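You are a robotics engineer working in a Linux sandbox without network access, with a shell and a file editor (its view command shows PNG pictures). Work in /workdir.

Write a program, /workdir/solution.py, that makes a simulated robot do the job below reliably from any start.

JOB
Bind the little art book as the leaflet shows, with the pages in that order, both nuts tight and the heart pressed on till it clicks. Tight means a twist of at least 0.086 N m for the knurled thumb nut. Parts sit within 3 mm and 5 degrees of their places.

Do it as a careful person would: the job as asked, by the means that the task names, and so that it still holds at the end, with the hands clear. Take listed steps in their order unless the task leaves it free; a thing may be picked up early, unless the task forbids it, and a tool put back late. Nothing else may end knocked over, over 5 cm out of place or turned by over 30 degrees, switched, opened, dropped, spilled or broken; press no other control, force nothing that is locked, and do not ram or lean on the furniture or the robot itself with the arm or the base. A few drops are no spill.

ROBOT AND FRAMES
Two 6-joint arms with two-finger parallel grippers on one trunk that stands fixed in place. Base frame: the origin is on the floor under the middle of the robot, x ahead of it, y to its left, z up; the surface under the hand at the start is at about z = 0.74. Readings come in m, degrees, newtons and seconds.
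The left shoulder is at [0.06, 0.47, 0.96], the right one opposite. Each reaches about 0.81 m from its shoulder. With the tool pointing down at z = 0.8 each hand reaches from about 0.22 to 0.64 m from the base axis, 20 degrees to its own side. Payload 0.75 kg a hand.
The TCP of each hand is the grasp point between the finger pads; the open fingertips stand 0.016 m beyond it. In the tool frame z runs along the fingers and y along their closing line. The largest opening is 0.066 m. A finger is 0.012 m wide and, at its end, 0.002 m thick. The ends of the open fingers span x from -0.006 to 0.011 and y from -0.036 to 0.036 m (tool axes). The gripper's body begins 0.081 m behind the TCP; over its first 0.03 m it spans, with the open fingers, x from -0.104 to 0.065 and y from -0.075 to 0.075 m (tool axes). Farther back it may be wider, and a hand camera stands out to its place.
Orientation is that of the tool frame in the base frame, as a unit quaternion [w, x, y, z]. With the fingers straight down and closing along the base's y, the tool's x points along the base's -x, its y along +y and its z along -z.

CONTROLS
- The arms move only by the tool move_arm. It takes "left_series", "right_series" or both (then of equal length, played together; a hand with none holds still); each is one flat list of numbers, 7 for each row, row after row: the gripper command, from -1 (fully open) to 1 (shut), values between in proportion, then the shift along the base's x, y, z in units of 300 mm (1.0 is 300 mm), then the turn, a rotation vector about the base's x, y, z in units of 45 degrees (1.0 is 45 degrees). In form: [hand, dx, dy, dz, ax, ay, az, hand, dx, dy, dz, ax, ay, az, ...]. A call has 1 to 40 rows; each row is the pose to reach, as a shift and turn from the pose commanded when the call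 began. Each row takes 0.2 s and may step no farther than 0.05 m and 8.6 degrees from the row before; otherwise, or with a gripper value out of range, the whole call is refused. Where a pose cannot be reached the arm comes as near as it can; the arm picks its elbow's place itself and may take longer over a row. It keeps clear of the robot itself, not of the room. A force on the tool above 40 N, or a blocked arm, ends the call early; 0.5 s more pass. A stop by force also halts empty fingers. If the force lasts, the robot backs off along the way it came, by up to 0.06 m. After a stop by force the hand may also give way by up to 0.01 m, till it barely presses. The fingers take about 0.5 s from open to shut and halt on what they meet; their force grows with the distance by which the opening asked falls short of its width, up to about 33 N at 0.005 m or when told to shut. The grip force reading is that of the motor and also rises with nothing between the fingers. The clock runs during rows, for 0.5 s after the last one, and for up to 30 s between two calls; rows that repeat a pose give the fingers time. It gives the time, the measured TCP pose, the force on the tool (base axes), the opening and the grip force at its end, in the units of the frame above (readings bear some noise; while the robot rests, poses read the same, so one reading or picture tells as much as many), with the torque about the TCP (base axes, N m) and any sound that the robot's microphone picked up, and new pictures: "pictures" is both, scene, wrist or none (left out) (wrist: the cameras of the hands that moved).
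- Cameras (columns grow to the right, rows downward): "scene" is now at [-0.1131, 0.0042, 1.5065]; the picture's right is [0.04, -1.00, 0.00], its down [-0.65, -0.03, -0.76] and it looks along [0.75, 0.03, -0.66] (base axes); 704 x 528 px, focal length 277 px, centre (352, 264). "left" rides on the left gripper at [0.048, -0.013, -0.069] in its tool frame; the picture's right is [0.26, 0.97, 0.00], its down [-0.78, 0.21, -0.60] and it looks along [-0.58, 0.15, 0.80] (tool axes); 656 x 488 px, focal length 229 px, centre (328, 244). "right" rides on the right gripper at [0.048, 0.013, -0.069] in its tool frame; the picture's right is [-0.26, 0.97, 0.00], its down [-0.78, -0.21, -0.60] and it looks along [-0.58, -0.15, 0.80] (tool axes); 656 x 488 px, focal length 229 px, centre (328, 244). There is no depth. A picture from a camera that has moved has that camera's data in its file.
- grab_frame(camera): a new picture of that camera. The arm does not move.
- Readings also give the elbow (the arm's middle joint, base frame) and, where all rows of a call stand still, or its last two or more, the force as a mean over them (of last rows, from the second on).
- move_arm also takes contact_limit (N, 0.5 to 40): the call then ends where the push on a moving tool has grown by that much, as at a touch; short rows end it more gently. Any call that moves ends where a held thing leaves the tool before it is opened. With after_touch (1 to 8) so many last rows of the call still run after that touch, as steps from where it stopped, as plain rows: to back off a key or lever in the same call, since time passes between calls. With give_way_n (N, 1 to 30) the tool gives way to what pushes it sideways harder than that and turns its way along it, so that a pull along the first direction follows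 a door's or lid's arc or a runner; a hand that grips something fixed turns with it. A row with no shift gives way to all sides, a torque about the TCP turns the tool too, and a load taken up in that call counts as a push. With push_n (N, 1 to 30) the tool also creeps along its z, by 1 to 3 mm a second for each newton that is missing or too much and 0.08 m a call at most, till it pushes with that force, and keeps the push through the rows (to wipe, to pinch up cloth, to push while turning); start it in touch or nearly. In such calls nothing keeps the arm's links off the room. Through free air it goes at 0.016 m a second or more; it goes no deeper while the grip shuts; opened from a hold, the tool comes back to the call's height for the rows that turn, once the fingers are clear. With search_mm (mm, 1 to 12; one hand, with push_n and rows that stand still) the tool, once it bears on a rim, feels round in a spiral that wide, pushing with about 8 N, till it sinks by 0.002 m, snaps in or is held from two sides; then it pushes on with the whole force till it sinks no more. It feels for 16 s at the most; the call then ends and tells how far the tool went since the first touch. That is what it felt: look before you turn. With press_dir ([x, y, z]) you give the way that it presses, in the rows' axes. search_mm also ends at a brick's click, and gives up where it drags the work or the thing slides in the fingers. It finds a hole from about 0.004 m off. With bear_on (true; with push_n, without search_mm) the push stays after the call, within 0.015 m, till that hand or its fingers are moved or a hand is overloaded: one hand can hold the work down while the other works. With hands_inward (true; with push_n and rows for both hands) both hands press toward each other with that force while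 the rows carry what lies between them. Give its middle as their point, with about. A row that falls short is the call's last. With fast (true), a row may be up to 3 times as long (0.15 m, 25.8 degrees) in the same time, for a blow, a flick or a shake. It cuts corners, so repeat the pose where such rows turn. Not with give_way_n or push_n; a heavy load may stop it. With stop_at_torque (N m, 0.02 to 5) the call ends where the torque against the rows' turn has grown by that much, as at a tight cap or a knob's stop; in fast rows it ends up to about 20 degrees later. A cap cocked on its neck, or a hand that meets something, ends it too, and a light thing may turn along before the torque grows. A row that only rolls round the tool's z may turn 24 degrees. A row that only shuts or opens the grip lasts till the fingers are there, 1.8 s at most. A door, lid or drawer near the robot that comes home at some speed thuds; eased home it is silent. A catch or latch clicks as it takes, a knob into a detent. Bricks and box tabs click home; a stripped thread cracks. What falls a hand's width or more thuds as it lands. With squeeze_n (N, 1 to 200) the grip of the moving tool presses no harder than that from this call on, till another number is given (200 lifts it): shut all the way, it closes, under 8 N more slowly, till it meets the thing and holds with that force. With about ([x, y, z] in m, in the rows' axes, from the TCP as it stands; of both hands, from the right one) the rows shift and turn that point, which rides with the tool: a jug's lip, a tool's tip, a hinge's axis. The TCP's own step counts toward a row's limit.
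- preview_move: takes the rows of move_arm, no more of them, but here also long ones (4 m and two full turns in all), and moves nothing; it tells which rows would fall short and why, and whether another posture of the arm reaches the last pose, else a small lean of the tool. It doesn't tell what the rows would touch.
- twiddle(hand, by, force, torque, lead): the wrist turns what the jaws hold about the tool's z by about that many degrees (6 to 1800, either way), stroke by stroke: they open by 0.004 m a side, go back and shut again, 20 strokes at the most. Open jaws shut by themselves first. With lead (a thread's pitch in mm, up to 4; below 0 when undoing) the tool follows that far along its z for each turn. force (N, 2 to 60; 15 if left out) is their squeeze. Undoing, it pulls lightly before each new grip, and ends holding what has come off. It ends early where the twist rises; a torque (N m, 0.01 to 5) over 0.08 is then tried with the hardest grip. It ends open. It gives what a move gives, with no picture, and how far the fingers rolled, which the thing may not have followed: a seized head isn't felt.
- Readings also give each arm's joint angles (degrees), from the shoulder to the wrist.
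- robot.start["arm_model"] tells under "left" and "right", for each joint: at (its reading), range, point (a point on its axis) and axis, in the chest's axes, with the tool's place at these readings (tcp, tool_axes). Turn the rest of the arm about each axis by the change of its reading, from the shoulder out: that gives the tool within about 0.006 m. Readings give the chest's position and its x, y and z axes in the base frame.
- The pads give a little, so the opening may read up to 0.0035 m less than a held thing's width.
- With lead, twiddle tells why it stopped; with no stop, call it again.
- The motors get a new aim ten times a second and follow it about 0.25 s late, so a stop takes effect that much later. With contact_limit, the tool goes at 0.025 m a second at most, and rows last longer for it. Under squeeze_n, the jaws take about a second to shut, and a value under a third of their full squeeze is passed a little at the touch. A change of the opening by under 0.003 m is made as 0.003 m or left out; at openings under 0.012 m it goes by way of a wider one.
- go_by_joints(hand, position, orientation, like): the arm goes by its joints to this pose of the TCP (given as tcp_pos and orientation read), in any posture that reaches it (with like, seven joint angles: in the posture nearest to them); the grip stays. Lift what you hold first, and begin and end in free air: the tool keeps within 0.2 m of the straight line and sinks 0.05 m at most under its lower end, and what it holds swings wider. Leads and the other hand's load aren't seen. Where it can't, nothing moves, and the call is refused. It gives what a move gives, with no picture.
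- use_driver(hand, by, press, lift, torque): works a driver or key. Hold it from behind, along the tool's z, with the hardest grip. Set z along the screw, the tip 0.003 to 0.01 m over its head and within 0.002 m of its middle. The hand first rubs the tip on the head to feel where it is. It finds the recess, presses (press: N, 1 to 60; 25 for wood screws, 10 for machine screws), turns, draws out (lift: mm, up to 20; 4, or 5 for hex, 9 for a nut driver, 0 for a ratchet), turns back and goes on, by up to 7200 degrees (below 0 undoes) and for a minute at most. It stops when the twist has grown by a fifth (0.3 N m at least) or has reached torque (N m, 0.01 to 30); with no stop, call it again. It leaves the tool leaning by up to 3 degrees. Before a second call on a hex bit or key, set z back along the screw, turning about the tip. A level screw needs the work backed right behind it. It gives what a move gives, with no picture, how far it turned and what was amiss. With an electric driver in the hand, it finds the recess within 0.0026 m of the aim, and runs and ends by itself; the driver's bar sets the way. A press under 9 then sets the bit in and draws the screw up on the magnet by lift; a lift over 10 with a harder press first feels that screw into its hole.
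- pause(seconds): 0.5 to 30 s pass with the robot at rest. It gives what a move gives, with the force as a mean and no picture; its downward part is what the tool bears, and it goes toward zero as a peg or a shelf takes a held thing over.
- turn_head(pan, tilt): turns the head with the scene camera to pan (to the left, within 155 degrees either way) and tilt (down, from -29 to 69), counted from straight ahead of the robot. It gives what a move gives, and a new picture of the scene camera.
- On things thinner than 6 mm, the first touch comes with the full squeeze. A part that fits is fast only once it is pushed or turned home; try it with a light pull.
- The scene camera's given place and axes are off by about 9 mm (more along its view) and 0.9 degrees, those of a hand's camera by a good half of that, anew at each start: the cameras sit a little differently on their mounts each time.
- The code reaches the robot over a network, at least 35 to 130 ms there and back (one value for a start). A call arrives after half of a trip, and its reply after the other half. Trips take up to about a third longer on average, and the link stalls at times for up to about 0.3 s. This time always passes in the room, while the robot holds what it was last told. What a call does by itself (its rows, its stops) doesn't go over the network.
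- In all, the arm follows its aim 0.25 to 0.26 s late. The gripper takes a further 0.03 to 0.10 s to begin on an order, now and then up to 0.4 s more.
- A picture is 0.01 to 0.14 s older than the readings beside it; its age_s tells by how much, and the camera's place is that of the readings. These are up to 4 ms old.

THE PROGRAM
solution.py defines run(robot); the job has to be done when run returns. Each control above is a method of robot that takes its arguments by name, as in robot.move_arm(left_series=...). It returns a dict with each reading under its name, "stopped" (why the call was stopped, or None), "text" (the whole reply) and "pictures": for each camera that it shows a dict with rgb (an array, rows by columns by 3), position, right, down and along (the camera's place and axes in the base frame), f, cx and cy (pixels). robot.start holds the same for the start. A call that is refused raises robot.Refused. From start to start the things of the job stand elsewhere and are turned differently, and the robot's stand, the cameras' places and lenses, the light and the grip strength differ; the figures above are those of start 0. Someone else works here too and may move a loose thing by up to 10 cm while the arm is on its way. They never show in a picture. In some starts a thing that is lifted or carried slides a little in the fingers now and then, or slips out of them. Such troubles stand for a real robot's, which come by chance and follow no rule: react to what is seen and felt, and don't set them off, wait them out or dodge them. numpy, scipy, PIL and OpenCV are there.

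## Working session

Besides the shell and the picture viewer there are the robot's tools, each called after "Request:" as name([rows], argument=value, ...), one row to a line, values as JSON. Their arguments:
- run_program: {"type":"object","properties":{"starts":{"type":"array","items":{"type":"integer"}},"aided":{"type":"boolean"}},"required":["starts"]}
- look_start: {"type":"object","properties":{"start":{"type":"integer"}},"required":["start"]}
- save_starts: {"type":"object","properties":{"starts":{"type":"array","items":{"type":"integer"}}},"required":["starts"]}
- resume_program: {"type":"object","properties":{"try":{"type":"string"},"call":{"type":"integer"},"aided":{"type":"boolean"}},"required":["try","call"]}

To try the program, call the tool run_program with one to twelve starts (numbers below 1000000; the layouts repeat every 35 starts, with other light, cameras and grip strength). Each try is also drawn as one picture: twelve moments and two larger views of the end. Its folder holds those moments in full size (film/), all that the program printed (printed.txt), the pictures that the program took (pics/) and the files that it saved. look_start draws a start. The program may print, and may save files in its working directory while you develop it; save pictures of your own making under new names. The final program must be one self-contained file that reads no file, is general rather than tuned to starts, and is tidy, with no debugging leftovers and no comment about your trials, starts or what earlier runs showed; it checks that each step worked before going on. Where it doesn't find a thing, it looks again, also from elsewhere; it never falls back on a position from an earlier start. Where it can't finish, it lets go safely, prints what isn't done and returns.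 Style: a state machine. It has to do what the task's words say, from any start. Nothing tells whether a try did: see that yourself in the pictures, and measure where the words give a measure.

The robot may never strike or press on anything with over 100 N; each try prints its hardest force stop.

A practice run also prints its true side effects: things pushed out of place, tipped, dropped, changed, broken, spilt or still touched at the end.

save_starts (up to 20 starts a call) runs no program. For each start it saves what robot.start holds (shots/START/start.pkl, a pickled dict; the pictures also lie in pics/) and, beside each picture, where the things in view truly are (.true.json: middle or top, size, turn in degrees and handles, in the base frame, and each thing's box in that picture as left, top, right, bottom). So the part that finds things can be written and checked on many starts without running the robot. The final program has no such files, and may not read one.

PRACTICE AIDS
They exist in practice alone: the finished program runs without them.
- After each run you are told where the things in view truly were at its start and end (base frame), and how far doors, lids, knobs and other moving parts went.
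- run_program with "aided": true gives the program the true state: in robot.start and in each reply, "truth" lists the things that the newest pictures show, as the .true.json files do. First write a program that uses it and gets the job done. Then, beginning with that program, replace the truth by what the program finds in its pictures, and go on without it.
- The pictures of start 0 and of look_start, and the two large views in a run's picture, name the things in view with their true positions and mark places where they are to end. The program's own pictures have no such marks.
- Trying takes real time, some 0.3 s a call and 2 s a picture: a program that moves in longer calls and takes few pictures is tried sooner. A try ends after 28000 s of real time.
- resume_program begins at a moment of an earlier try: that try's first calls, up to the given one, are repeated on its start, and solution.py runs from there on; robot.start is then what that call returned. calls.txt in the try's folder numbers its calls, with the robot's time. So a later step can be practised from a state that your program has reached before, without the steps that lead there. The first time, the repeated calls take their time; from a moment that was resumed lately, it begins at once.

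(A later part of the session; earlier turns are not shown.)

```bash
cd /workdir; cat src/e_work.py
```

```text
# ---------------------------------------------------------------------------------------------
# The table, and getting about there
# ---------------------------------------------------------------------------------------------

# Hand poses for the first pictures: yaw, lean and the camera's height over the table.
SURVEY_LOOKS = ((90, -25, 0.15), (60, -10, 0.2), (0, -15, 0.16), (-50, 15, 0.2), (-90, 20, 0.17), (0, 15, 0.19),
                (100, 0, 0.17))


class Workshop:
    """What the robot knows of the table, and how it moves and looks about there."""

    def __init__(self, robot):
        self.robot, self.head = robot, Head()
        self.arms = [Arm(robot, side) for side in ("left", "right")]
        self.pages = [Part(colour + " page", PAGE, (colour,)) for colour in PAGE_ORDER]
        self.spacers = [Part("spacer", SPACER, ("white",)) for _ in self.pages]
        self.front = Part("front cover", FRONT_COVER, ("dark",))
        self.back = Part("back cover", BACK_COVER, ("dark",))
        self.nuts = [Part("nut", NUT, ("brass", "umber", "yellow", "white")) for _ in POSTS]
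        self.heart = Part("heart", HEART, ("crimson", "pink"))
        self.parts = [*self.pages, *self.spacers, self.back, self.front, *self.nuts, self.heart]
        self.seats = {self.back: np.eye(4)}
        self.arm = self.carried = self.held = self.site = None
        self.furniture = Relief()
        self.furniture.add([[0, -1, 0], [STAND_FRONT, -1, 0], [STAND_FRONT, 1, 0], [0, 1, 0]], 0, STAND_TOP)

    # The book: its parts have their seats in the back cover's frame

    @property
    def loose(self):
        return [part for part in self.parts if part not in self.seats]

    @property
    def top(self):
        """The uppermost board of the book."""
        return [part for part in self.seats if part.shape not in (NUT, HEART)][-1]

    @property
    def stack_top(self):
        """The frame between the posts on top of the boards that are bound so far."""
        return self.back.pose @ shift(z=self.seats[self.top][2, 3])

    @property
    def tips(self):
        """The frame between the tips of the posts."""
        return self.back.pose @ shift(z=POST_HEIGHT)

    def place_book(self, pose):
        """Note that the book stands under that frame between its posts."""
        self.site = level(*pose[:2, 3], MAT_TOP + BACK_COVER.thickness, yaw_of(pose))
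        for part, seat in self.seats.items():
            part.pose = self.site @ seat

    def bind(self, part, seat):
        """Note that a part has become one with the book; seat is its pose on top of the stack."""
        self.seats[part] = shift(z=self.seats[self.top][2, 3]) @ seat
        part.pose, part.lost, part.on_posts = self.back.pose @ self.seats[part], False, part.shape in BOARDS

    def settle(self, part, pose):
        """Note where a part has been seen. The tilt of a small one hardly shows, but on bare mat it has none."""
        part.pose, part.lost = pose, False
        if part in self.seats and part is not self.back:
            self.place_book(levelled(pose) @ inverse(self.seats[part]))
        elif part.shape in (NUT, HEART) and self.on_bare_mat(part):
            half = shift(z=part.shape.thickness / 2)
            part.pose = levelled(pose @ inverse(half)) @ half

    def on_bare_mat(self, part):
        points = apply(levelled(part.pose), part.underside())
        inside = (abs(apply(inverse(self.mat), points)[:, :2]) < self.mat_size / 2 + 5 * MM).all()
        return inside and abs(points[0, 2] - MAT_TOP) < 3 * MM and self.furniture.clearance(points) > -3 * MM

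    # Room

    def relief(self, without=()):
        relief = Relief(self.furniture)
        for part in self.parts:
            if part.pose is not None and part is not self.carried and part not in without:
                for corners in part.corners(), *(ORNAMENTS if part.shape is PAGE else ()):
                    relief.add(apply(part.pose, corners), 1.5 * MM)
                for tip in apply(self.tips, POSTS) if part is self.back else ():
                    relief.add([tip], 7 * MM)
        return relief

    def in_the_way(self, part, pose, site):
        """Whether a part at that pose would be under the book or too near it for the fingers."""
        local = apply(inverse(site) @ pose, part.underside()) - BACK_COVER.middle
        return part is not self.back and bool((abs(local[:, :2]) < BACK_COVER.size / 2 + 16 * MM).all(1).any())

    def room(self, arm, tool, relief):
        """The gap under the hand and its load at a pose; negative also where the arm cannot go."""
        opening = max(arm.opening, FULL_OPENING * (1 - arm.grip) / 2)
        if arm.spare(tool) < -4 * MM or not keeps_off_stand(arm, tool, opening):
            return -1.0
        points = hand_points(opening)
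        if self.carried:
            points = np.concatenate([points, apply(self.held, self.carried.underside())])
        return relief.clearance(apply(tool, points))

    def take(self, arm):
        """Make an arm the working one; the other gets out of its way."""
        if self.arm not in (None, arm):
            self.park()
        self.arm = arm
        if not arm.aim_known:
            arm.take_aim()
        return arm

    def travel(self, goal, margin=18 * MM):
        """Go up, across and down to a pose, no higher than the way needs."""
        arm, relief, here = self.arm, self.relief(), self.arm.tool
        first, last = (min(margin, self.room(arm, pose, relief) - 3 * MM) for pose in (here, goal))
        if last < -10 * MM:
            raise Setback("there is no room for the hand")
        for rise, inward in sorted(itertools.product(np.arange(0, 0.3, 0.01), (0, 0.05, 0.1)), key=sum):
            height = min(here[2, 3], goal[2, 3]) + rise
            up, over = (arm.drawn_in(shift(-inward, 0, max(0, height - pose[2, 3])) @ pose) for pose in (here, goal))
            legs = (up, over, margin, 30), (here, up, first, 8), (over, goal, last, 8)
            if all(self.room(arm, pose, relief) > least
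                   for start, end, least, count in legs for pose in arm.line(start, end, np.linspace(0, 1, count))):
                break
        else:
            raise Setback("there is no free way for the hand")
        route = [end for start, end in ((here, up), (up, over), (over, goal)) if abs(gap(start, end)).max() > 1e-4]
        arm.glide(*route, speed=0.15 if self.carried else 0.22)

    def park(self):
        self.travel(shift(0.3, 0.5 * self.arm.sign, 1.03) @ pointing(0))
        self.arm = None

    def best_arm(self, point):
        """The arm that stands upright over a point with most reach to spare."""
        return max(self.arms, key=lambda arm: arm.spare(shift(*point) @ pointing(0)) + 0.03 * (arm is self.arm))

    # Pictures

    def snap(self):
        return View(self.arm.photograph(), self.arm)

    def vantage(self, target, yaw, lean, height, relief):
        """A pose that has the target in the clear part of the picture, drawn in till it is free and
        in reach. Returns how far it had to be drawn in, and the pose."""
        arm, tool = self.arm, pointing(yaw, lean)
        sight = tool[:3, :3] @ [-0.25, 0, 1]
        tool[:3, 3] = target + sight / sight[2] * height - tool[:3, :3] @ arm.mount[:3, 3]
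        start = shift(max(0, 0.27 - tool[0, 3])) @ tool
        way = np.array([0.32, 0.3 * arm.sign, tool[2, 3] + 0.08]) - start[:3, 3]
        for share in np.linspace(0, 1, 30):
            pose = shift(*share * way) @ start
            if arm.spare(pose) > 3 * MM and self.room(arm, pose, relief) > 20 * MM:
                return distance(pose, tool), pose
        return np.inf, None

    def look_at(self, target, yaw, lean, height, leeway=25 * MM):
        """A list with one picture of the target, or an empty one if there is no pose for it. Where
        the hand cannot stand as asked, within some leeway, it looks outward from its shoulder."""
        relief, bearing = self.relief(), np.arctan2(*(target - self.arm.shoulder)[1::-1])
        options = []
        for stance in (yaw, lean), (bearing, 0.0), (bearing, 15 * DEG), (bearing, 30 * DEG):
            options.append(self.vantage(target, *stance, height, relief))
            if options[-1][0] < leeway:
                break
        _, pose = min(options, key=lambda option: option[0])
        if pose is None:
            return []
        self.travel(pose)
        return [self.snap()]

    def close_views(self, target, tool):
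        """Two pictures of a point, taken with the open hand turned about as in that pose."""
        yaw, lean = np.arctan2(-tool[0, 1], tool[1, 1]), np.clip(-np.arcsin(tool[2, 0]), -45 * DEG, 10 * DEG)
        self.arm.set_opening(FULL_OPENING)
        return [view for side, height in ((1, 0.15), (-1, 0.135))
                for view in self.look_at(target + side * 25 * MM * tool[:3, 1], yaw, lean, height)]

    def look_round(self, centre, inner, outer):
        """Pictures of that part of the table that lies between two distances from a point."""
        offsets = [offset for offset in lattice(range(-490, 500, 140), range(-770, 780, 140), [0])
                   if inner <= np.linalg.norm(offset) < outer]
        targets = [np.r_[(centre + offset)[:2], MAT_TOP] for offset in offsets]
        targets = [target for target in targets if (abs(apply(inverse(self.mat), target)[:2]) < self.mat_size / 2 + 0.1).all()]
        views = []
        for arm in sorted(self.arms, key=lambda arm: arm is not self.arm):
            own = [target for target in targets if (target[1] > 0) == (arm.sign > 0)]
            for target, yaw in zip(own, itertools.cycle((70, 0, 35))):
                self.take(arm).set_opening(FULL_OPENING)
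                views += self.look_at(target, arm.sign * yaw * DEG, -10 * DEG, 0.19, leeway=0.05)
        return views

    # Finding things

    def known(self, part):
        """The other parts whose places are known and do not depend on this one's."""
        return [other for other in self.parts if not (other is part or other.lost or other is self.carried)
                and not (part in self.seats and other in self.seats)]

    def occupied(self, part, pose):
        """Whether at that pose the part would run through, or lie under, another one."""
        points = apply(pose, part.underside() * [1, 1, 0.3])
        for other in self.known(part):
            local = apply(inverse(other.pose), points) - other.shape.middle
            if np.mean((abs(local[:, :2]) < other.shape.size / 2).all(1) & (local[:, 2] < 1 * MM)) > 0.15:
                return True
        return False

    def search(self, parts, views, low, high, z=MAT_TOP + 10 * MM, piled=False):
        """Look for lost parts with their tops at about a height, in pictures of a patch of the table:
        on its free parts, or also piled on things of another colour."""
        plan = Plan(views, low, high, z, 2 * MM)
        rows, columns = np.moveaxis(self.furniture.cells(plan.grid), -1, 0)
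        for kind in dict.fromkeys((part.shape, part.colours) for part in parts):
            wanted = [part for part in parts if (part.shape, part.colours) == kind]
            taken = (self.furniture.heights[rows, columns] > 0.77) | (plan.grid[..., 0] < 0.19)
            for other in self.known(wanted[0]):
                if not piled or other.colours == wanted[0].colours:
                    taken |= plan.within(other.shape, other.pose, 1 * MM)
            for measure in (presence, likeness) if kind[1] in GREYS else (likeness,):
                for score, guess in plan.spot(wanted[0], len(wanted) + 6, taken, measure) if wanted else ():
                    pose = examine(views, wanted[0], guess) if wanted and score > 0.2 else None
                    if pose is not None and not self.occupied(wanted[0], pose):
                        self.settle(wanted.pop(0), pose)

    def review(self, first, views, centre, radius):
        """Check all that should lie near a point, and search there for what is lost; one part goes first."""
        parts = sorted([self.top, *self.loose], key=lambda part: part is not first)
        for part in parts:
            if not part.lost and np.linalg.norm((part.middle - centre)[:2]) < radius:
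                pose = examine(views, part, part.pose)
                part.lost = pose is None
                if pose is not None:
                    self.settle(part, pose)
        patch = np.maximum(centre[:2] - radius - 0.08, (0.15, -0.6)), np.minimum(centre[:2] + radius + 0.08, (0.9, 0.8))
        stack = 0.0 if self.back.pose is None else self.seats[self.top][2, 3]
        for rise, piled in (0, False), (0, True), (stack, True), (stack + 10 * MM, True):
            lost = [part for part in parts if part.lost]
            if lost:
                self.search(lost, views, *patch, MAT_TOP + 8 * MM + rise, piled)

    def survey(self):
        """Find the pages, calibrate both arms on them, and find everything else."""
        for arm in self.arms:
            self.take(arm)
        self.park()
        scene = View(self.robot.turn_head(pan=8, tilt=50)["pictures"]["scene"], self.head)
        self.head.grey = mat_grey([scene])
        plan = Plan([scene], (0.2, -0.45), (0.8, 0.75), RAIL_TOP + PAGE.thickness, 3 * MM)
        for page in self.pages:
            self.settle(page, plan.spot(page, 1, ~plan.known, likeness)[0][1])
        low, high = np.min([page.middle for page in self.pages], 0), np.max([page.middle for page in self.pages], 0)
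        views = self.first_pictures(low, high)
        calibrate([scene] + views, self.pages, (60, 60, 40, 30, 20, 12, 6))
        for page in self.pages:
            page.pose = right_way_round(views, page, page.pose)
        self.enter_leaflet(scene)
        patch = low[:2] - (0.12, 0.3), high[:2] + (0.17, 0.15)
        self.search(self.spacers, views, *patch)
        boards = [part for part in self.pages + self.spacers if not part.lost]
        for part in boards:
            part.pose = level(*part.pose[:2, 3], RAIL_TOP + part.shape.thickness, yaw_of(part.pose))
        miss = calibrate([scene] + views, boards, (4, 3, 2, 2))
        log("calibrated", len(views), len(miss), np.median(abs(miss)))  #DEV
        self.enter_mat(boards)
        self.search([self.back], views + [scene], *patch, MAT_TOP + BACK_COVER.thickness)
        self.search([self.front, *self.nuts, self.heart], views + [scene], *patch)

    def first_pictures(self, low, high):
        """Pictures of the pages and their surroundings from many sides, taken from a safe height."""
        bare, self.furniture = self.furniture, Relief(self.furniture)
        for x, z in (0, 0.81), (high[0] + 0.07, 1.05):
            self.furniture.add([[x, -1, 0], [1, -1, 0], [1, 1, 0], [x, 1, 0]], 0, z)
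        views = []
        try:
            for arm in self.arms:
                nearest = sorted(self.pages, key=lambda page: np.linalg.norm(page.middle - arm.shoulder))
                targets = [page.middle for page in nearest[:4 if arm.sign > 0 else 3]]
                looks = list(zip(SURVEY_LOOKS + SURVEY_LOOKS[::-1], itertools.cycle(targets)))
                y = low[1] + (0.175 if arm.sign > 0 else -0.1)
                looks += [((yaw, -15, 0.17), np.array([x, y, low[2]]))
                          for yaw, x in ((90, low[0]), (30, low[0] + 0.05), (90, high[0] - 0.03), (20, high[0] - 0.03))]
                self.take(arm)
                own = [view for (yaw, lean, height), target in looks
                       for view in self.look_at(target, arm.sign * yaw * DEG, lean * DEG, height, leeway=0.3)]
                arm.grey = mat_grey(own)
                views += own
        finally:
            self.furniture = bare
        return views

    def enter_leaflet(self, scene):
        """The leaflet is the white thing that leans back behind the mat."""
        far, middle = max(page.middle[0] for page in self.pages), np.mean([page.middle[1] for page in self.pages])
        plan = Plan([scene], (far + 0.06, middle - 0.6), (far + 0.4, middle + 0.4), TABLE_TOP + 2 * MM, 3 * MM)
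        darkest, brightest = plan.colours.min(-1), plan.colours.max(-1)
        white = cv2.morphologyEx(((darkest > 1.35) & (brightest < 1.3 * darkest)).astype(np.uint8),
                                 cv2.MORPH_CLOSE, np.ones((5, 5)))
        count, labels, stats, _ = cv2.connectedComponentsWithStats(white)
        for label in range(1, count):
            if stats[label, cv2.CC_STAT_AREA] > 1000:
                for step in range(8):
                    self.furniture.add(plan.grid[labels == label] + [0.02 * step, 0, 0], 6 * MM, 0.78 + 0.036 * step)

    def enter_mat(self, boards):
        """The mat reaches a little farther than the boards on it, and these lie across pairs of rails."""
        yaw = np.angle(np.mean([np.exp(2j * (yaw_of(part.pose) + np.pi / 2)) for part in boards])) / 2 - np.pi / 2
        corners = apply(turn("z", -yaw), np.concatenate([apply(part.pose, part.corners()) for part in boards]))
        low, high = corners.min(0), corners.max(0)
        self.mat = turn("z", yaw) @ shift(*(low + high)[:2] / 2, MAT_TOP)
        self.mat_size = (high - low)[:2] + 10 * MM
        self.furniture.add(apply(self.mat, lattice((-1, 1), (-1, 1), [0]) * np.r_[self.mat_size, 0] / 2 / MM), 18 * MM)
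        xs = np.sort(apply(inverse(self.mat), [part.middle for part in boards])[:, 0])
        self.tracks = [group.mean() for group in np.split(xs, np.flatnonzero(np.diff(xs) > 50 * MM) + 1)]
        for x, side in itertools.product(self.tracks, (-1, 1)):
            ends = [[x + side * 24 * MM, end * self.mat_size[1] / 2, RAIL_TOP - MAT_TOP] for end in (-1, 1)]
            self.furniture.add(apply(self.mat, ends), 4.5 * MM)
```

```bash
cd /workdir; cat src/f_plan.py
```

```text
# ---------------------------------------------------------------------------------------------
# Planning
# ---------------------------------------------------------------------------------------------

RAKE_GAP = 6 * MM


@dataclass(eq=False)
class Hold:
    """A way to take a part: the tool's pose in the part's frame, the width between the pads, the
    opening before they close, and how far the fingertips overlap what they take. Only some holds
    are fit for the assembly itself. One without a width is a rake: the fingers stand behind the part."""
    tool: np.ndarray
    width: float
    opening: float
    depth: float
    cost: float
    assembles: bool = False


def pads_at(point, below, yaw, lean):
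    """The tool with its pads round a point, reaching so far below it (mm, degrees)."""
    tool, lean = pointing(yaw * DEG, lean * DEG), lean * DEG
    beyond = (below * MM - PAD_WIDTH / 2 * abs(np.sin(lean))) / np.cos(lean)
    return shift(*np.multiply(point, MM) - tool[:3, :3] @ (FINGERTIP - [0, 0, beyond])) @ tool


@functools.lru_cache
def holds(shape):
    """All the holds for lifting a shape. A slight lean away from the camera gives it the best view."""
    half, width, around = shape.thickness / 2 / MM, shape.size[1], range(0, 360, 15)
    if shape is BACK_COVER:
        return [Hold(pads_at((x, 0, 36), 12, yaw, lean), 4.5 * MM, 30 * MM, 4 * MM, abs(lean + 5) / 20, True)
                for x in (-36, 36) for yaw in around for lean in range(-45, 46, 15)]
    if shape is NUT:
        upright = [Hold(shift(z=FINGERTIP[2] - 8.5 * MM) @ pointing(yaw * DEG), 22 * MM, 34 * MM, 8.5 * MM, 0, True)
                   for yaw in around]
        return upright + [Hold(pads_at((0, 0, -half), half - 2, yaw, lean), 22 * MM, 34 * MM, 9 * MM, abs(lean) / 20)
                          for yaw in around for lean in (-40, -30, -15, 15, 30, 40)]
    if shape is HEART:
        result = []
        for yaw in range(-135, 181, 45):
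            closing, outline = turn("z", yaw * DEG)[:2, 1], shape.outlines[0]
            ends = outline[[np.argmin(outline @ closing), np.argmax(outline @ closing)]]
            width, across = np.ptp(ends @ closing), abs(yaw) == 90
            centre = ends.mean(0) / MM * [yaw % 180 != 0, 1]
            result += [Hold(pads_at((*centre, -half), half - 2.5, yaw, lean), width, width + 12 * MM, 8 * MM,
                            abs(lean) / 20 + (not across), across and abs(lean) <= 15) for lean in range(-50, 51, 5)]
        return result
    return [Hold(pads_at((0, shape.middle[1] / MM, -half), half + reach, yaw, lean), width, min(width + 10 * MM, FULL_OPENING),
                 shape.thickness + reach * MM, abs(lean - best) / 20 + extra, lean <= 10)
            for yaw in (0, 180) for lean in range(-45, 46, 5) for reach, best, extra in ((2, -20, 0), (0.7, 0, 3))]


@functools.lru_cache
def drags(shape, way):
    """The holds for dragging a board in one direction of its y axis. Spread fingers keep it straight.
    Shut ones at the middle of its edge, or a pinch on its stud, can lean any way and so reach farther."""
    edge, result = shape.middle[1] - way * shape.size[1] / 2, []
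    slanted = [(yaw, lean) for yaw in range(0, 360, 15) for lean in range(25, 51, 5)]
    rakes = [(yaw, lean, FULL_OPENING) for yaw in (90, -90) for lean in range(-45, 46, 5)]
    for (yaw, lean, opening), reach in itertools.product(rakes + [(*slant, 0.0) for slant in slanted], (1.5, 0)):
        tool = pads_at((0, 0, -shape.thickness / MM), reach, yaw, lean)
        points = apply(tool, hand_points(opening, 60))
        x, y, _ = max(points[points[:, 2] < 0], key=lambda point: way * point[1])
        result.append(Hold(shift(0 if opening else -x, edge - y - way * RAKE_GAP) @ tool, 0.0, opening,
                           shape.thickness + reach * MM, abs(lean) / 30 + 2 * (not opening) + 2 * (not reach)))
    for yaw, lean in slanted if shape is FRONT_COVER else ():
        tool = shift(*STUD[:2], -1 * MM) @ pointing(yaw * DEG, lean * DEG) @ shift(*-FINGERTIP - [PAD_WIDTH / 2, 0, 0])
        result.append(Hold(tool, 4 * MM, 18 * MM, STUD[2] + 1 * MM, lean / 30 + 0.5))
    return result


class Way(Enum):
    """How a move ends: in the book, set down somewhere, or dragged there."""
    BIND = auto()
    SET_DOWN = auto()
    DRAG = auto()


@dataclass
class Move:
    part: Part
    arm: Arm
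    hold: Hold
    target: np.ndarray
    way: Way
    cost: float


def strain(arm, hold, pose, relief, fine=False):
    """What it costs an arm to hold a part so at that pose; infinite where it has no reach or no room.
    A nearly stretched arm is too coarse for fine work."""
    tool = pose @ hold.tool
    spare = arm.spare(tool) - 24 * MM * fine
    if spare < 6 * MM or arm.spare(shift(z=45 * MM) @ tool) < 0:
        return np.inf
    if relief.clearance(apply(tool, hand_points(hold.opening))) < -1 * MM or not keeps_off_stand(arm, tool, hold.opening):
        return np.inf
    return max(0.0, 1 - spare / (50 * MM)) ** 2


class Planner:
    """Finds the arm, the hold and, if need be, the stop by which a part gets to one of its places."""

    def __init__(self, shop, part, without=()):
        self.shop, self.part, self.relief = shop, part, shop.relief(without=[part, *without])
        self.grips = [(arm, hold) for arm in shop.arms for hold in holds(part.shape)]
        self.starts = self.usable(self.grips, part.pose, shop.relief() if part.shape is BACK_COVER else self.relief)

    def usable(self, grips, pose, relief, fine=False):
        """The grips that work at a pose with their costs, the best first."""
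        rated = [(hold.cost + strain(arm, hold, pose, relief, fine), arm, hold) for arm, hold in grips]
        return sorted((entry for entry in rated if entry[0] < np.inf), key=lambda entry: entry[0])

    def best(self, targets, way=Way.BIND):
        """The best move to one of the targets with one of the grips that work at the start."""
        best = None
        for cost, arm, hold in self.starts:
            if best and best.cost < cost:
                break
            for target in targets if hold.assembles or way is not Way.BIND else ():
                roll = abs(wrap(yaw_of(target) - yaw_of(self.part.pose)))
                total = cost + strain(arm, hold, target, self.relief, way is Way.BIND) + 0.1 * roll
                if total < (best.cost if best else np.inf):
                    best = Move(self.part, arm, hold, target, way, total)
        return best

    def direct(self, places):
        """The move straight into the book. A small part that may lie askew is first laid flat somewhere."""
        return self.best(places) if self.part.shape not in (NUT, HEART) or self.shop.on_bare_mat(self.part) else None

    def stops(self, near):
        """Free places to lie on the rails or on the mat, those near a pose first."""
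        shop, shape = self.shop, self.part.shape
        thin, half = shape in BOARDS, shop.mat_size / 2
        xs, ys = (np.arange(0.035 - end, end - 0.034, step) for end, step in zip(half, (0.01, 0.02)))
        spots = [(x, y, RAIL_TOP - MAT_TOP, 0.0) for x in shop.tracks for y in ys if thin]
        spots += [(x, y, 0.0, 0.3) for x in xs for y in ys]
        spots.sort(key=lambda spot: spot[3] + distance(shop.mat @ shift(*spot[:3]), near))
        margins = [[x, y, 0] for x in (-15 * MM, 15 * MM) for y in (-15 * MM, 15 * MM)]
        footprint = np.concatenate([self.part.underside() + margin for margin in margins])
        for x, y, z, _ in spots:
            for yaw in range(0, 360, 360 if shape is NUT else 180 if z else 90 if thin else 45):
                pose = shop.mat @ level(x, y, z + shape.thickness, yaw * DEG) @ shift(*-shape.middle)
                if self.relief.clearance(apply(pose, footprint)) > -0.5 * MM and not shop.in_the_way(self.part, pose, shop.site):
                    yield pose

    def final_relief(self):
        relief = Relief(self.relief)
        relief.add(apply(self.shop.site @ shift(z=POST_HEIGHT), self.shop.back.corners()), 8 * MM)
        return relief

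    def handy(self, pose, fine):
        """Whether the part could still be taken at a pose once the book has grown."""
        return any(strain(arm, hold, pose, self.final_relief) < np.inf for arm, hold in self.grips if hold.assembles >= fine)

    def awkward(self):
        """Whether the part had better be moved before the book is built."""
        part, shop = self.part, self.shop
        return shop.in_the_way(part, part.pose, shop.site) or self.starts and not self.handy(part.pose, False)

    def aside(self, spots):
        """The move that gets the part out of the book's way, and away from some other spots."""
        stops = (stop for stop in self.stops(self.part.pose)
                 if all(distance(stop, spot) > 0.09 for spot in spots) and self.handy(stop, True))
        return self.best(list(itertools.islice(stops, 60)), Way.SET_DOWN)

    def ends(self, places):
        """The grips that work at one of a part's places."""
        return list(dict.fromkeys((arm, hold) for place in places
                                  for _, arm, hold in self.usable(self.grips, place, self.relief, True) if hold.assembles))

    def by_stop(self, places):
        """The first of two moves that get the part to one of its places."""
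        ends, moves = self.ends(places), []
        takers = {arm for _, arm, _ in self.starts}, {arm for arm, _ in ends}
        for stop in self.stops(places[0]) if all(takers) else ():
            if not all(any(distance(stop, shift(*arm.shoulder)) < 0.7 for arm in arms) for arms in takers):
                continue
            onward = self.usable(ends, stop, self.relief)
            move = onward and self.best([stop], Way.SET_DOWN)
            if move:
                move.cost += onward[0][0] + 0.02 * len(moves)
                moves.append(move)
                if len(moves) == 12:
                    break
        return min(moves, key=lambda move: move.cost, default=None)

    def by_drag(self, places):
        """Drag a board toward where a hand can grip it, if possible the hand that binds it."""
        part, ends, moves = self.part, self.ends(places), []
        large = self.shop.relief(without=[part, *self.shop.nuts, self.shop.heart])
        for way in (1, -1) if part.shape in BOARDS else ():
            stops = [part.pose @ shift(y=way * length) for length in np.arange(10, 180, 10) * MM]
            stops = list(itertools.takewhile(lambda stop: large.clearance(apply(stop, part.underside())) > -2 * MM, stops))
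            goals = [(cost + 2 * ((arm, hold) not in ends) + k / 15, k + 1) for k, stop in enumerate(stops)
                     for cost, arm, hold in self.usable(ends if self.starts else self.grips, stop, self.relief)]
            if not goals:
                continue
            onward, count = min(goals)
            grips = [(arm, hold) for arm in self.shop.arms for hold in drags(part.shape, way)]
            for cost, arm, hold in self.usable(grips, part.pose, self.relief):
                for k, stop in enumerate(stops[:count if hold.opening else min(count, 5)]):
                    if strain(arm, hold, stop, self.relief) == np.inf:
                        break
                    moves.append(Move(part, arm, hold, stop, Way.DRAG, cost + onward + 2 * np.sqrt(count - k - 1)))
        return min(moves, key=lambda move: move.cost, default=None)

    def by_clearing(self, places):
        """Move a small part away that stands in the way of this one, or of the stop that it needs."""
        small = [part for part in self.shop.loose if part.shape in (NUT, HEART) and part is not self.part]
        unhindered = Planner(self.shop, self.part, without=small)
        move = unhindered.direct(places) or unhindered.by_stop(places) or unhindered.by_drag(places)
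        if not (move and small):
            return None
        spots = [pose @ shift(*self.part.shape.middle) for pose in (self.part.pose, move.target)]
        nearest = min(small, key=lambda part: min(distance(part.pose, spot) for spot in spots))
        return Planner(self.shop, nearest).aside(spots)


def choose_site(shop):
    """Where to build the book: on bare mat, with its spine to the rear like the pages', where the
    parts get most easily and a hand can stand upright over both posts."""
    small, half = [*shop.nuts, shop.heart], shop.mat_size / 2
    bare = shop.relief(without=[shop.back, *small])
    planners = [Planner(shop, part, [shop.back, *small]) for part in (*shop.pages, *shop.spacers, shop.front)]
    footprint = np.concatenate([shop.back.underside() + [x, 0, 1.5 * MM] for x in (-8 * MM, 8 * MM)])
    sites = [shop.mat @ shift(x, y, BACK_COVER.thickness) @ shift(*-BACK_COVER.middle)
             for x in np.arange(-half[0], half[0], 0.012) for y in np.arange(0.035 - half[1], half[1] - 0.035, 0.015)]

    def cost(site):
        if bare.clearance(apply(site, footprint)) < 0:
            return np.inf
        spare = max(min(arm.spare(shift(*tip) @ pointing(0)) for tip in apply(site @ shift(z=POST_HEIGHT), POSTS))
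                    for arm in shop.arms)
        if spare < 33 * MM:
            return np.inf
        moves = [planner.best([site @ shift(z=7 * MM) @ turn("z", yaw)
                               for yaw in np.arange(planner.part.shape.symmetry) * np.pi]) for planner in planners]
        return (sum(min(move.cost, 3) if move else 3 for move in moves) + 4 * max(0, 1 - spare / (100 * MM))
                + sum(2 * shop.in_the_way(part, part.pose, site) for part in small) + 2 * (site is not shop.back.pose))

    return min(sites + [shop.back.pose] * bool(abs(wrap(yaw_of(shop.back.pose) - yaw_of(shop.mat))) < 25 * DEG), key=cost)
```

```bash
cd /workdir; sed -n 1,300p src/g_job.py
```

```text
# ---------------------------------------------------------------------------------------------
# The job
# ---------------------------------------------------------------------------------------------

class State(Enum):
    SURVEY = auto()
    PLAN = auto()
    LOOK = auto()
    SEARCH = auto()
    LOCATE = auto()
    DRAG = auto()
    PICK = auto()
    SET_DOWN = auto()
    THREAD = auto()
    SEAT = auto()
    SCREW = auto()
    TIGHTEN = auto()
    PRESS = auto()
    CHECK = auto()
    RECOVER = auto()
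    FINISH = auto()
    DONE = auto()


RELEASE_HEIGHT = 3 * MM
PATIENCE = 90  # steps without a part being added to the book
LIGHT_STROKES, MOST_STROKES = 6, 11
FULL_TWIST = 0.13  # N m: what is asked for, and the fingertips' friction on the cover


class Binder(Workshop):
    """The states of the job; each does one step, checks it, and names the next state."""

    def __init__(self, robot):
        super().__init__(robot)
        self.part = self.move = self.failed = self.trouble = None
        self.steps = self.setbacks = self.helps = self.record = 0
        self.slack = {}  # the nuts that are on but not yet tight, with the strokes that they have had
        self.complaints = []

    def step(self, state):
        self.steps += 1
        if len(self.seats) > self.record:
            self.record, self.steps = len(self.seats), 0
        if self.steps > PATIENCE and not self.carried or self.steps > PATIENCE + 10:
            state = State.FINISH
        try:
            return getattr(self, "do_" + state.name.lower())()
        except (Setback, self.robot.Refused, ValueError) as setback:
            log("SETBACK", state.name, repr(setback), "" if isinstance(setback, Setback) else __import__("traceback").format_exc())  #DEV
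            self.setbacks += 1
            self.failed = self.failed if state is State.RECOVER else state
            return State.RECOVER

    # Finding and planning

    def do_survey(self):
        self.survey()
        log("lost", [part.name for part in self.parts if part.lost])  #DEV
        return State.PLAN if self.back.lost else State.LOCATE

    def next_parts(self):
        """The parts of which one has to be moved next, and the places that it may go to."""
        for part in (*self.nuts, self.heart):
            if len(self.seats) < 3 and Planner(self, part).awkward():
                return [part], []
        step = gap(self.back.pose, self.site)
        if np.linalg.norm(step[:3]) > 10 * MM or np.linalg.norm(step[3:]) > 10 * DEG:
            return [self.back], [self.site]
        order = [*itertools.chain(*(([page], self.spacers) for page in self.pages)), [self.front], self.nuts, self.nuts,
                 [self.heart]]
        parts = [part for part in order[len(self.seats) - 1] if part not in self.seats]
        shape, seat = parts[0].shape, self.stack_top @ shift(z=parts[0].shape.thickness)
        if shape is NUT:
            return parts, [seat @ shift(*self.free_post) @ turn("z", yaw * DEG) for yaw in range(0, 360, 15)]
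        if shape is HEART:
            return parts, [self.stack_top @ HEART_SEAT]
        return parts, [seat @ level(0, 0, RELEASE_HEIGHT, k * np.pi) for k in range(shape.symmetry)]

    @property
    def free_post(self):
        seats = [self.seats[nut][0, 3] for nut in self.nuts if nut in self.seats]
        return POSTS[1] if seats and seats[0] < 0 else POSTS[0]

    def do_plan(self):
        self.setbacks = self.helps = 0
        for part in self.parts:
            if part.pose is None or part is self.top and part.lost:
                return self.miss(part)
        if self.slack:
            self.part = next(iter(self.slack))
            return State.TIGHTEN
        if not self.loose:
            return State.FINISH
        if self.loose == [self.heart] and self.clicked:
            return State.CHECK
        if self.site is None:
            self.site = choose_site(self)
            log("site", apply(self.site, BACK_COVER.middle) * 1000)  #DEV
        parts, places = self.next_parts()
        planners = [Planner(self, part) for part in parts if not part.lost]
        if not planners:
            return self.miss(parts[0])
        planners.sort(key=lambda planner: planner.starts[0][0] if planner.starts else np.inf)
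        ways = (Planner.direct, Planner.by_stop, Planner.by_drag, Planner.by_clearing) if places else (Planner.aside,)
        for means, planner in itertools.product(ways, planners):
            if move := means(planner, places):
                self.move, self.part = move, move.part
                log("PLAN", self.part.name, self.move.arm.side, means.__name__, self.part.middle * 1000, self.move.target[:3, 3] * 1000, self.move.cost)  #DEV
                return State.LOOK
        self.complaints.append(f"No hand can take the {parts[0].name} where it lies.")
        return State.FINISH

    def miss(self, part):
        """Note that a part is not where it was, so that it is searched for."""
        self.part, part.lost = part, True
        self.trouble = self.mat[:3, 3] if part.pose is None else part.middle
        return State.SEARCH

    def do_look(self):
        part, expected = self.part, self.part.pose
        self.take(self.move.arm)
        pose = examine(self.close_views(part.middle, expected @ self.move.hold.tool), part, expected)
        if pose is None:
            return self.miss(part)
        self.settle(part, pose)
        step = gap(expected, pose)
        log("  seen", step[:3] * 1000, step[3:] / DEG)  #DEV
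        if np.linalg.norm(step[:3]) > 5 * MM or np.linalg.norm(step[3:]) > 10 * DEG:
            return State.PLAN
        return State.DRAG if self.move.way is Way.DRAG else State.PICK

    def do_search(self):
        """Look round the place of some trouble, ever wider while the part in work is not found."""
        views = []
        for inner, outer in (0.0, 0.12), (0.12, 0.25), (0.25, 0.9):
            views += self.look_round(self.trouble, inner, outer)
            self.review(self.part, views, self.trouble, outer)
            log("  searched", outer, len(views), [part.name for part in self.parts if part.lost])  #DEV
            if not self.part.lost:
                return State.SEAT if self.over_posts(self.part) else State.LOCATE
        self.complaints.append(f"The {self.part.name} cannot be found.")
        return State.FINISH

    def over_posts(self, part):
        """Whether a loose board lies with its holes at the posts."""
        return part.shape in BOARDS and part not in self.seats and distance(part.pose, self.back.pose) < 8 * MM

    def book_views(self, point):
        tool = self.back.pose @ pointing((1 + self.arm.sign) * np.pi / 2, -20 * DEG)
        return self.close_views(point, tool)

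    def do_locate(self):
        top = self.top
        if top.pose is not None:
            self.take(self.best_arm(top.middle))
            pose = examine(self.book_views(top.middle), top, top.pose)
            if pose is not None:
                log("  located", gap(top.pose, pose)[:3] * 1000, gap(top.pose, pose)[3:] / DEG)  #DEV
                self.settle(top, pose)
                return State.PLAN
        return self.miss(top)

    # Moving parts

    def reach_round(self, tool, opening, depth):
        """Come down to a pose with the fingers open; the last stretch, of that depth, is straight."""
        arm = self.arm
        arm.set_opening(opening)
        self.travel(arm.drawn_in(shift(z=depth + 30 * MM) @ tool))
        if arm.home_in(shift(z=depth) @ tool, np.eye(4), 1.2 * MM, tries=4) > 2.5 * MM:
            raise Setback("the hand does not come to rest over the " + self.part.name)
        return arm.sink(arm.tool[2, 3] - tool[2, 3])

    def take_hold(self):
        part, arm, hold = self.part, self.arm, self.move.hold
        short = self.reach_round(part.pose @ hold.tool, hold.opening, hold.depth + 2 * MM)
        log("  sunk", short * 1000, gap(arm.tool, part.pose @ hold.tool)[:3] * 1000)  #DEV
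        if short > min(hold.depth - 1.2 * MM, 3 * MM):
            raise Setback("the fingers do not get round the " + part.name)
        if hold.width:
            arm.ease()
            arm.squeeze(15 if part.shape in BOARDS else 30)
            log("  gripped", arm.opening * 1000, arm.reply[arm.side + "_gripper_force"])  #DEV
            if not arm.grips(hold.width):
                raise Setback("the fingers have not closed on the " + part.name)

    def do_drag(self):
        part, arm, pinched = self.part, self.arm, self.move.hold.width > 0
        self.take_hold()
        way = gap(part.pose, self.move.target)[:3] * [1, 1, 0]
        part.pose, end = shift(*way) @ part.pose, shift(*way) @ arm.tool
        if pinched:
            arm.glide(end, speed=0.04)
            arm.release()
        else:
            arm.glide(shift(*way / np.linalg.norm(way) * RAKE_GAP) @ end, end, speed=0.04)
        arm.rise(30 * MM)
        return State.PLAN

    def do_pick(self):
        part, arm, hold = self.part, self.arm, self.move.hold
        self.take_hold()
        held = inverse(arm.tool) @ part.pose
        self.carried, self.held = part, shift(y=(inverse(hold.tool) - held)[1, 3]) @ held
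        self.setbacks, part.on_posts = 0, False
        arm.rise(30 * MM)
        log("  lifted", arm.opening * 1000)  #DEV
        if not arm.grips(hold.width):
            raise Setback("the " + part.name + " has stayed behind")
        return self.delivery()

    def delivery(self):
        """The state that brings the carried part to its target."""
        if self.move.way is Way.SET_DOWN or self.part is self.back:
            return State.SET_DOWN
        return {NUT: State.SCREW, HEART: State.PRESS}.get(self.part.shape, State.THREAD)

    def in_hand(self):
        """Measure how the carried part sits in the fingers. Returns the picture, with the part masked."""
        part, view = self.carried, self.snap()
        tool = view.camera @ inverse(self.arm.camera_in_tool())
        free = np.array({NUT: [1 * MM, 1 * MM, 0.1 * MM] + [1e-3] * 3, HEART: [2 * MM, 2 * MM, 1 * MM, 0.01, 0.01, 0.06]}.get(
            part.shape, [3 * MM] * 3 + [0.06, 0.1, 0.06]))
        pose, count, share = fit([view], part, tool @ self.held, free, (20, 12, 6, 3, 2))
        log("  in hand", count, share, gap(tool @ self.held, pose)[:3] * 1000, gap(tool @ self.held, pose)[3:] / DEG)  #DEV
        if count < 8 or share < 0.4:
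            raise Setback("the " + part.name + " does not show in the hand")
        self.held = inverse(tool) @ pose
        view.hide(apply(inverse(view.camera) @ pose, part.corners()), 3)
        return view

    @property
    def load(self):
        """The pose of the carried part."""
        return self.arm.tool @ self.held

    def lower(self, z, stride=5 * MM):
        """Lower the carried part to a height. Returns by how much it has stayed above."""
        return self.arm.sink(self.load[2, 3] - z, stride)

    def let_go(self, pose):
        arm = self.arm
        arm.ease()
        arm.release()
        self.carried.pose, self.carried = pose, None
        arm.rise(self.clear_height())

    def clear_height(self):
        """How far the hand has to rise to be clear of what it has been working on."""
        near = self.back.pose is not None and distance(self.arm.tool, self.back.pose) < 0.1
        return np.clip(near * (self.tips[2, 3] + 35 * MM - self.arm.tool[2, 3]) if near else 0, 30 * MM, 0.1)

    def do_set_down(self):
        part, arm, target = self.part, self.arm, self.move.target
        self.travel(arm.drawn_in(shift(z=35 * MM) @ target @ inverse(self.held)))
        if part is not self.back:
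            with contextlib.suppress(Setback):
                self.in_hand()
        arm.home_in(shift(z=4 * MM) @ target, self.held, 2 * MM, tries=2)
        short = self.lower(target[2, 3] - 0.5 * MM)
        log("  set down", short * 1000)  #DEV
        if short > 4 * MM:
            raise Setback("something lies under the " + part.name)
        self.let_go(target)
        if self.setbacks:
            return State.SEARCH
        return State.LOCATE if part is self.back else State.PLAN

    # Boards

    def find_posts(self, view, posts=POSTS):
        """Refine the book's place by the tips of its posts. Returns their frame, or None if they do not show."""
        spread = np.array([0.7 * MM, 0.7 * MM, 0.5 * MM, 1e-4, 1e-4, 0.8 * DEG])
        tips, count, share = fit([view], Part("posts", Pins(posts, 2.2 * MM, 5 * MM), ("brass",)), self.tips, spread, (4, 3, 2))
        log("  posts", count, share, gap(self.tips, tips)[:3] * 1000, gap(self.tips, tips)[5] / DEG)  #DEV
        if share < 0.4:
            return None
        self.place_book(tips)
        return tips

    def find_book(self, views):
        """The pose of the book's uppermost board, which must be about where it was."""
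        top = self.top
        pose, count, share = fit(views, top, top.pose, ANYHOW * [1, 1, 0.5, 1, 1, 1], (12, 6, 4, 2, 2))
        log("  book", count, share, gap(top.pose, pose)[:3] * 1000, gap(top.pose, pose)[3:] / DEG)  #DEV
        if count < 15 or share < 0.45:
            raise Setback("the book is not where it was")
        return pose

    def aim_at_posts(self, view, posts=POSTS):
        """The frame between the tips, as they show in a picture or else as the uppermost board does."""
        tips = self.find_posts(view, posts) if self.top is not self.front else None
        if tips is None:
            self.settle(self.top, self.find_book([view]))
            tips = self.find_posts(view, posts)
        return self.tips if tips is None else tips

    def beside_posts(self, goal, posts=POSTS):
        """Bring the load near a goal, to where the camera sees the tips past it and past the fingers."""
```

```bash
cd /workdir; sed -n 301,600p src/g_job.py
```

```text
        view, relief = self.in_hand(), self.relief()
        sight = cv2.distanceTransform(np.pad(view.clear, 1), cv2.DIST_L2, 3)
        points = apply(self.tips, np.concatenate([posts, posts - [0, 0, 6 * MM]]))
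        steps, options = lattice(range(-90, 91, 6), range(-78, 79, 6), (20, 35, 50)), []
        for yaw in np.arange(-30, 31, 15):
            tool = goal @ turn("z", yaw * DEG) @ inverse(self.held)
            pixels = view.pixels(apply(inverse(tool @ self.arm.camera_in_tool()), points - steps[:, None]))
            margins = map_coordinates(sight, pixels.T[::-1] + 1, order=0).min(0)
            costs = np.linalg.norm(steps, axis=1) / MM + abs(yaw) + 8 * np.maximum(0, 14 - margins)
            options += [(cost, shift(*step) @ tool) for cost, step in zip(costs, steps)]
        for cost, pose in sorted(options, key=lambda option: option[0]):
            if self.arm.spare(pose) > 5 * MM and self.room(self.arm, pose, relief) > 10 * MM:
                log("  beside", cost, gap(goal, pose @ self.held)[:3] * 1000, gap(goal, pose @ self.held)[5] / DEG)  #DEV
                return self.travel(pose)
        raise Setback("the hand cannot get near the posts")

    def facing(self, pose):
        """The seat on top of the stack for the board in work, the way round that is nearest to a pose."""
        halves = round(wrap(yaw_of(pose) - yaw_of(self.back.pose)) / np.pi) * (self.part.shape.symmetry - 1)
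        return level(0, 0, self.part.shape.thickness, halves * np.pi)

    def work_down(self, z, stride, wiggles):
        """Lower the carried board to a height; where it catches, bear on it lightly and wiggle it.
        Returns whether it has got there."""
        arm, angles = self.arm, [angle * DEG for angle in range(3, 3 + wiggles)]
        while (short := self.lower(z, stride)) > 1.5 * MM:
            while self.load[2, 3] - z > short - 1.2 * MM:
                log("  caught", short * 1000, gap(self.load, self.tips @ self.facing(self.move.target))[:3] * 1000, arm.force)  #DEV
                if not angles:
                    return False
                arm.bear_down(7)
                arm.wiggle(angles.pop(0))
        return True

    def do_thread(self):
        """Put a board over the tips, past the step where the posts widen, and down to the stack."""
        arm, over = self.arm, self.facing(self.move.target)
        self.beside_posts(self.tips @ over)
        tips = self.aim_at_posts(self.in_hand())
        arm.home_in(shift(z=1.5 * MM) @ tips @ over, self.held, 0.6 * MM)
        start, lowest = (tips @ over)[2, 3], (self.stack_top @ over)[2, 3] + RELEASE_HEIGHT
        if not self.work_down(start - 4 * MM, 3 * MM, wiggles=1):
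            raise Setback("the holes have missed the posts")
        if self.work_down(np.clip(lowest, start - 10 * MM, start - 8 * MM), 4 * MM, wiggles=3):
            self.work_down(lowest, 7 * MM, wiggles=2)
        if self.part is self.front:
            arm.wiggle(2.5 * DEG)  # It ends at the step, and may rest there on one side unfelt.
        log("  threaded", gap(self.stack_top @ over, self.load)[:3] * 1000, gap(self.stack_top @ over, self.load)[5] / DEG, arm.force)  #DEV
        self.place_book(self.load @ inverse(over))
        self.let_go(self.stack_top @ over)
        return State.SEAT

    def on_posts(self, views, seat):
        """Find the board in work on the posts, on its seat or caught above it; None if it is not there."""
        fits = [fit(views, self.part, shift(z=rise) @ seat, ANYHOW, (12, 8, 4, 2, 2))
                for rise in np.arange(0, self.tips[2, 3] - seat[2, 3] + 5 * MM, 8 * MM)]
        pose, count, share = max(fits, key=lambda found: found[1])
        log("  seated", count, share, gap(seat, pose)[:3] * 1000, gap(seat, pose)[3:] / DEG)  #DEV
        there = count >= 25 and share > 0.45 and distance(pose, seat) < 8 * MM and abs(gap(seat, pose)[5]) < 8 * DEG
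        return pose if there else None

    def do_seat(self):
        """Check that a board has gone all the way down the posts, and help it if it has not."""
        part, over = self.part, self.facing(self.part.pose)
        seat = self.stack_top @ over

        def down(pose):
            return (apply(pose, POSTS)[:, 2] - seat[2, 3]).max() < 2.2 * MM

        self.take(self.arm or self.best_arm(part.middle)).set_opening(FULL_OPENING)
        views = [self.snap()]
        pose = self.on_posts(views, seat)
        if pose is None or not down(pose):
            views = self.book_views(apply(seat, part.shape.middle))
            pose = self.on_posts(views, seat)
        if pose is None:
            self.helps += 1
            return self.miss(part) if self.helps < 3 else State.LOCATE
        if down(pose):
            self.place_book(pose @ inverse(over))
            self.bind(part, over)
            self.find_posts(views[-1])
            return State.PLAN
        part.pose, part.lost, part.on_posts = pose, False, True
        self.helps += 1
        if self.helps > 2:
            return State.PLAN
        arm = self.touch(pose[:3, 3])
        for _ in range(2):
            arm.sink(arm.tool[2, 3] - seat[2, 3] - FINGERTIP[2] + 2 * MM)
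            arm.wiggle(7 * DEG)
        arm.ease()
        arm.rise(self.clear_height())
        return State.SEAT

    def touch(self, point):
        """Bring the shut fingertips down on a point of the book. Returns the arm."""
        arm = self.take(self.best_arm(point))
        tool = turn("z", yaw_of(self.back.pose)) @ pointing((1 + arm.sign) * np.pi / 2)
        tool = shift(*point - tool[:3, :3] @ FINGERTIP) @ tool
        self.reach_round(tool, 0.0, 3 * MM)
        return arm

    # Nuts

    def do_screw(self):
        """Set a nut on its post and give it its first turn."""
        part, arm, post = self.part, self.arm, self.free_post
        seat = shift(*post) @ shift(z=NUT.thickness)
        over = inverse(self.tips) @ arm.wound_back(self.tips @ seat @ inverse(self.held)) @ self.held
        self.beside_posts(self.tips @ over, post[None])
        tips = self.aim_at_posts(self.in_hand(), post[None])
        arm.home_in(shift(z=2 * MM) @ tips @ over, self.held, 0.6 * MM)
        arm.sink(4 * MM, 2 * MM)
        self.bind(part, shift(z=4 * MM) @ seat)
        self.slack[part], self.carried = 0, None
        arm.roll(arm.roll_left, 10 * DEG, push_n=6)
        log("  started", gap(self.tips @ over, self.load)[:3] * 1000)  #DEV
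        arm.take_aim()
        arm.release()
        arm.rise(30 * MM)
        return State.PLAN

    def measure_nut(self):
        """Find the nut in work on the book. Returns the point of the cover under it, or None if it has come off."""
        part, arm = self.part, self.arm
        views = self.close_views(part.middle, arm.wound_back(part.pose @ holds(NUT)[0].tool))
        self.settle(self.front, self.find_book(views))
        pose, count, share = fit(views, part, part.pose, np.array([0.7 * MM, 0.7 * MM, 2 * MM, 1e-4, 1e-4, 1e-4]), (6, 4, 2, 2))
        log("  nut", count, share, (inverse(self.front.pose) @ pose)[:3, 3] * 1000)  #DEV
        if count < 12 or min(marks_seen(views, part, pose)) < 1:
            return None
        return np.r_[pose[:2, 3], self.front.pose[2, 3]]

    def do_tighten(self):
        """One stroke of the wrist: a light one while the nut runs free, a firm one near its seat."""
        part, hold, strokes = self.part, holds(NUT)[0], self.slack[self.part]
        arm = self.take(self.best_arm(part.middle))
        foot = self.measure_nut()
        if foot is None:
            self.slack.pop(part), self.seats.pop(part)
            return self.miss(part)
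        tips_over_cover = (5.5 if strokes < LIGHT_STROKES else 1.5) * MM
        tool = shift(*foot) @ shift(z=FINGERTIP[2] + tips_over_cover) @ pointing(0)
        self.reach_round(arm.wound_back(tool), hold.opening, 4 * MM)
        arm.squeeze(200)
        if not arm.grips(hold.width):
            raise Setback("the nut is not between the fingers")
        self.slack[part] += 1
        if strokes < LIGHT_STROKES:
            self.seats[part] = shift(z=-0.6 * MM) @ self.seats[part]
            if not arm.roll(arm.roll_left, 13 * DEG, push_n=6, stop_at_torque=0.08):
                self.slack[part] = LIGHT_STROKES
            arm.take_aim()
        elif self.firm_stroke():
            self.slack.pop(part)
            if part is list(self.seats)[-1]:
                self.slack = {nut: MOST_STROKES - 2 for nut in self.nuts if nut is not part and nut in self.seats}
        elif self.slack[part] >= MOST_STROKES:
            self.slack.pop(part)
            self.complaints.append("A nut is down, but has not been felt to be tight.")
        arm.release()
        arm.rise(30 * MM)
        return State.PLAN if self.slack else State.LOCATE

    def firm_stroke(self):
        """Hold the book down with the fingertips and turn on. Returns whether the nut is tight:
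        it has stopped the wrist with the full twist three times running."""
        arm, stops = self.arm, 0
        arm.bear_down(16, 1.5 * MM)
        while stops < 3 and arm.roll_left > 20 * DEG:
            arm.bear_down(16)
            self.dev_nut("before")  #DEV
            angle, step = (20 * DEG, 3 * DEG) if stops else (arm.roll_left, 7 * DEG)
            if arm.roll(angle, step, stop_at_torque=FULL_TWIST):
                self.dev_nut("free")  #DEV
                stops = 0
            else:
                self.dev_nut("stop")  #DEV
                stops += 1
                arm.take_aim()
        arm.bear_down(0)
        return stops == 3

    def dev_nut(self, tag):  #DEV
        arm = self.arm  #DEV
        tw = arm.twist  #DEV
        t = self.robot.grab_frame(camera=arm.side).get("truth", [])  #DEV
        log("  firm", tag, arm.side, round(arm.roll_left / DEG), "tw", tw, arm.force, arm.opening * 1000, arm.reply[arm.side + "_gripper_force"], arm.tool[:3, 3] * 1000,  #DEV
            [x["yaw"] for x in t if "front" in x["name"] or "nut" in x["name"] and np.hypot(*(x["centre"][:2] - arm.tool[:2, 3])) < 0.02])  #DEV

    # The heart

    @property
    def clicked(self):
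        return any(arm.clicked for arm in self.arms)

    def push_till_click(self, forces):
        """Push ever harder till the heart clicks, then take the hand off it."""
        arm = self.arm
        for force in forces:
            if not arm.clicked:
                arm.bear_down(force)
                log("  push", force, arm.force, arm.tool[:3, 3] * 1000)  #DEV
        arm.bear_down(0)
        arm.release()
        arm.rise(self.clear_height())

    def do_press(self):
        """Set the heart on its stud and push it home, as hard as the grip on it allows."""
        arm = self.arm
        self.travel(shift(z=35 * MM) @ self.front.pose @ HEART_SEAT @ inverse(self.held))
        self.settle(self.front, self.find_book([self.in_hand()]))
        seat, arm.clicked = self.front.pose @ HEART_SEAT, False
        arm.home_in(shift(z=STUD[2] + 2 * MM) @ seat, self.held, 0.6 * MM)
        self.heart.pose, self.carried = seat, None
        arm.sink(self.load[2, 3] - seat[2, 3], 2 * MM)
        log("  heart", (inverse(seat) @ self.load)[:3, 3] * 1000, gap(seat, self.load)[3:] / DEG)  #DEV
        self.push_till_click((12, 18, 24))
        return State.CHECK

    def do_check(self):
        """See that the heart sits as it should. If it has not clicked, press on its top, or else take it off again."""
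        part = self.part = self.heart
        self.take(self.arm or self.best_arm(self.front.middle))
        views = self.book_views(apply(self.front.pose, STUD))
        self.settle(self.front, self.find_book(views))
        seat = self.front.pose @ HEART_SEAT
        pose, count, share = fit(views, part, seat, np.array([5 * MM, 5 * MM, 2 * MM, 0.02, 0.02, 0.2]), (12, 8, 4, 2, 2))
        log("  check", self.clicked, count, share, (inverse(seat) @ pose)[:3, 3] * 1000, gap(seat, pose)[3:] / DEG)  #DEV
        if count < 15 or share < 0.4:
            for arm in self.arms:
                arm.clicked = False
            return self.miss(part)
        part.pose, in_place = pose, distance(pose, seat) < 3 * MM
        if self.clicked:
            self.bind(part, HEART_SEAT)
            if not in_place or abs(gap(seat, pose)[5]) > 5 * DEG:
                self.complaints.append("The heart sits askew.")
        elif in_place and not self.helps:
            self.helps += 1
            self.touch(apply(pose, HEART.middle))
            self.push_till_click((15, 22, 29, 36))
            return State.CHECK
        return State.PLAN

    # Trouble and the end

    def do_recover(self):
        """With the part still in hand: try again, then put it back, then lay it down on the spot.
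        With an empty hand: get clear and look at what has happened."""
        if self.failed is State.SURVEY:
            return State.SURVEY
        arm, part = self.take(self.arm or self.arms[0]), self.carried
        if self.setbacks == 1 or part is None:
            self.trouble = arm.tool[:3, 3]
        if part and arm.grips(self.move.hold.width):
            if self.setbacks <= 3:
                arm.rise(self.clear_height())
                if self.setbacks == 3:
                    self.move = replace(self.move, target=part.pose, way=Way.SET_DOWN)
                return self.delivery()
            self.lower(TABLE_TOP + part.shape.thickness)
        if part:
            part.pose = level(*self.load[:2, 3], MAT_TOP + part.shape.thickness, yaw_of(self.load))
            self.carried, part.lost, self.trouble = None, True, part.middle
        if arm.grip == 1:
            arm.release()
        arm.rise(self.clear_height())
        if self.part is None:
            return State.PLAN
        return State.SEAT if self.part.pose is not None and self.over_posts(self.part) else State.SEARCH

    def do_finish(self):
        with contextlib.suppress(Setback, self.robot.Refused):
            if self.carried:
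                self.lower(TABLE_TOP + self.carried.shape.thickness)
                self.let_go(self.load)
            if self.arm:
                self.take(self.arm)
                self.park()
        left = [part.name for part in self.loose] + ["tightening of a nut"] * len(self.slack)
        print(*self.complaints, "Not done: " + ", ".join(left) + "." if left else "The book is bound.")
        return State.DONE


def run(robot):
    binder, state = Binder(robot), State.SURVEY
    while state is not State.DONE:
        state = binder.step(state)
```

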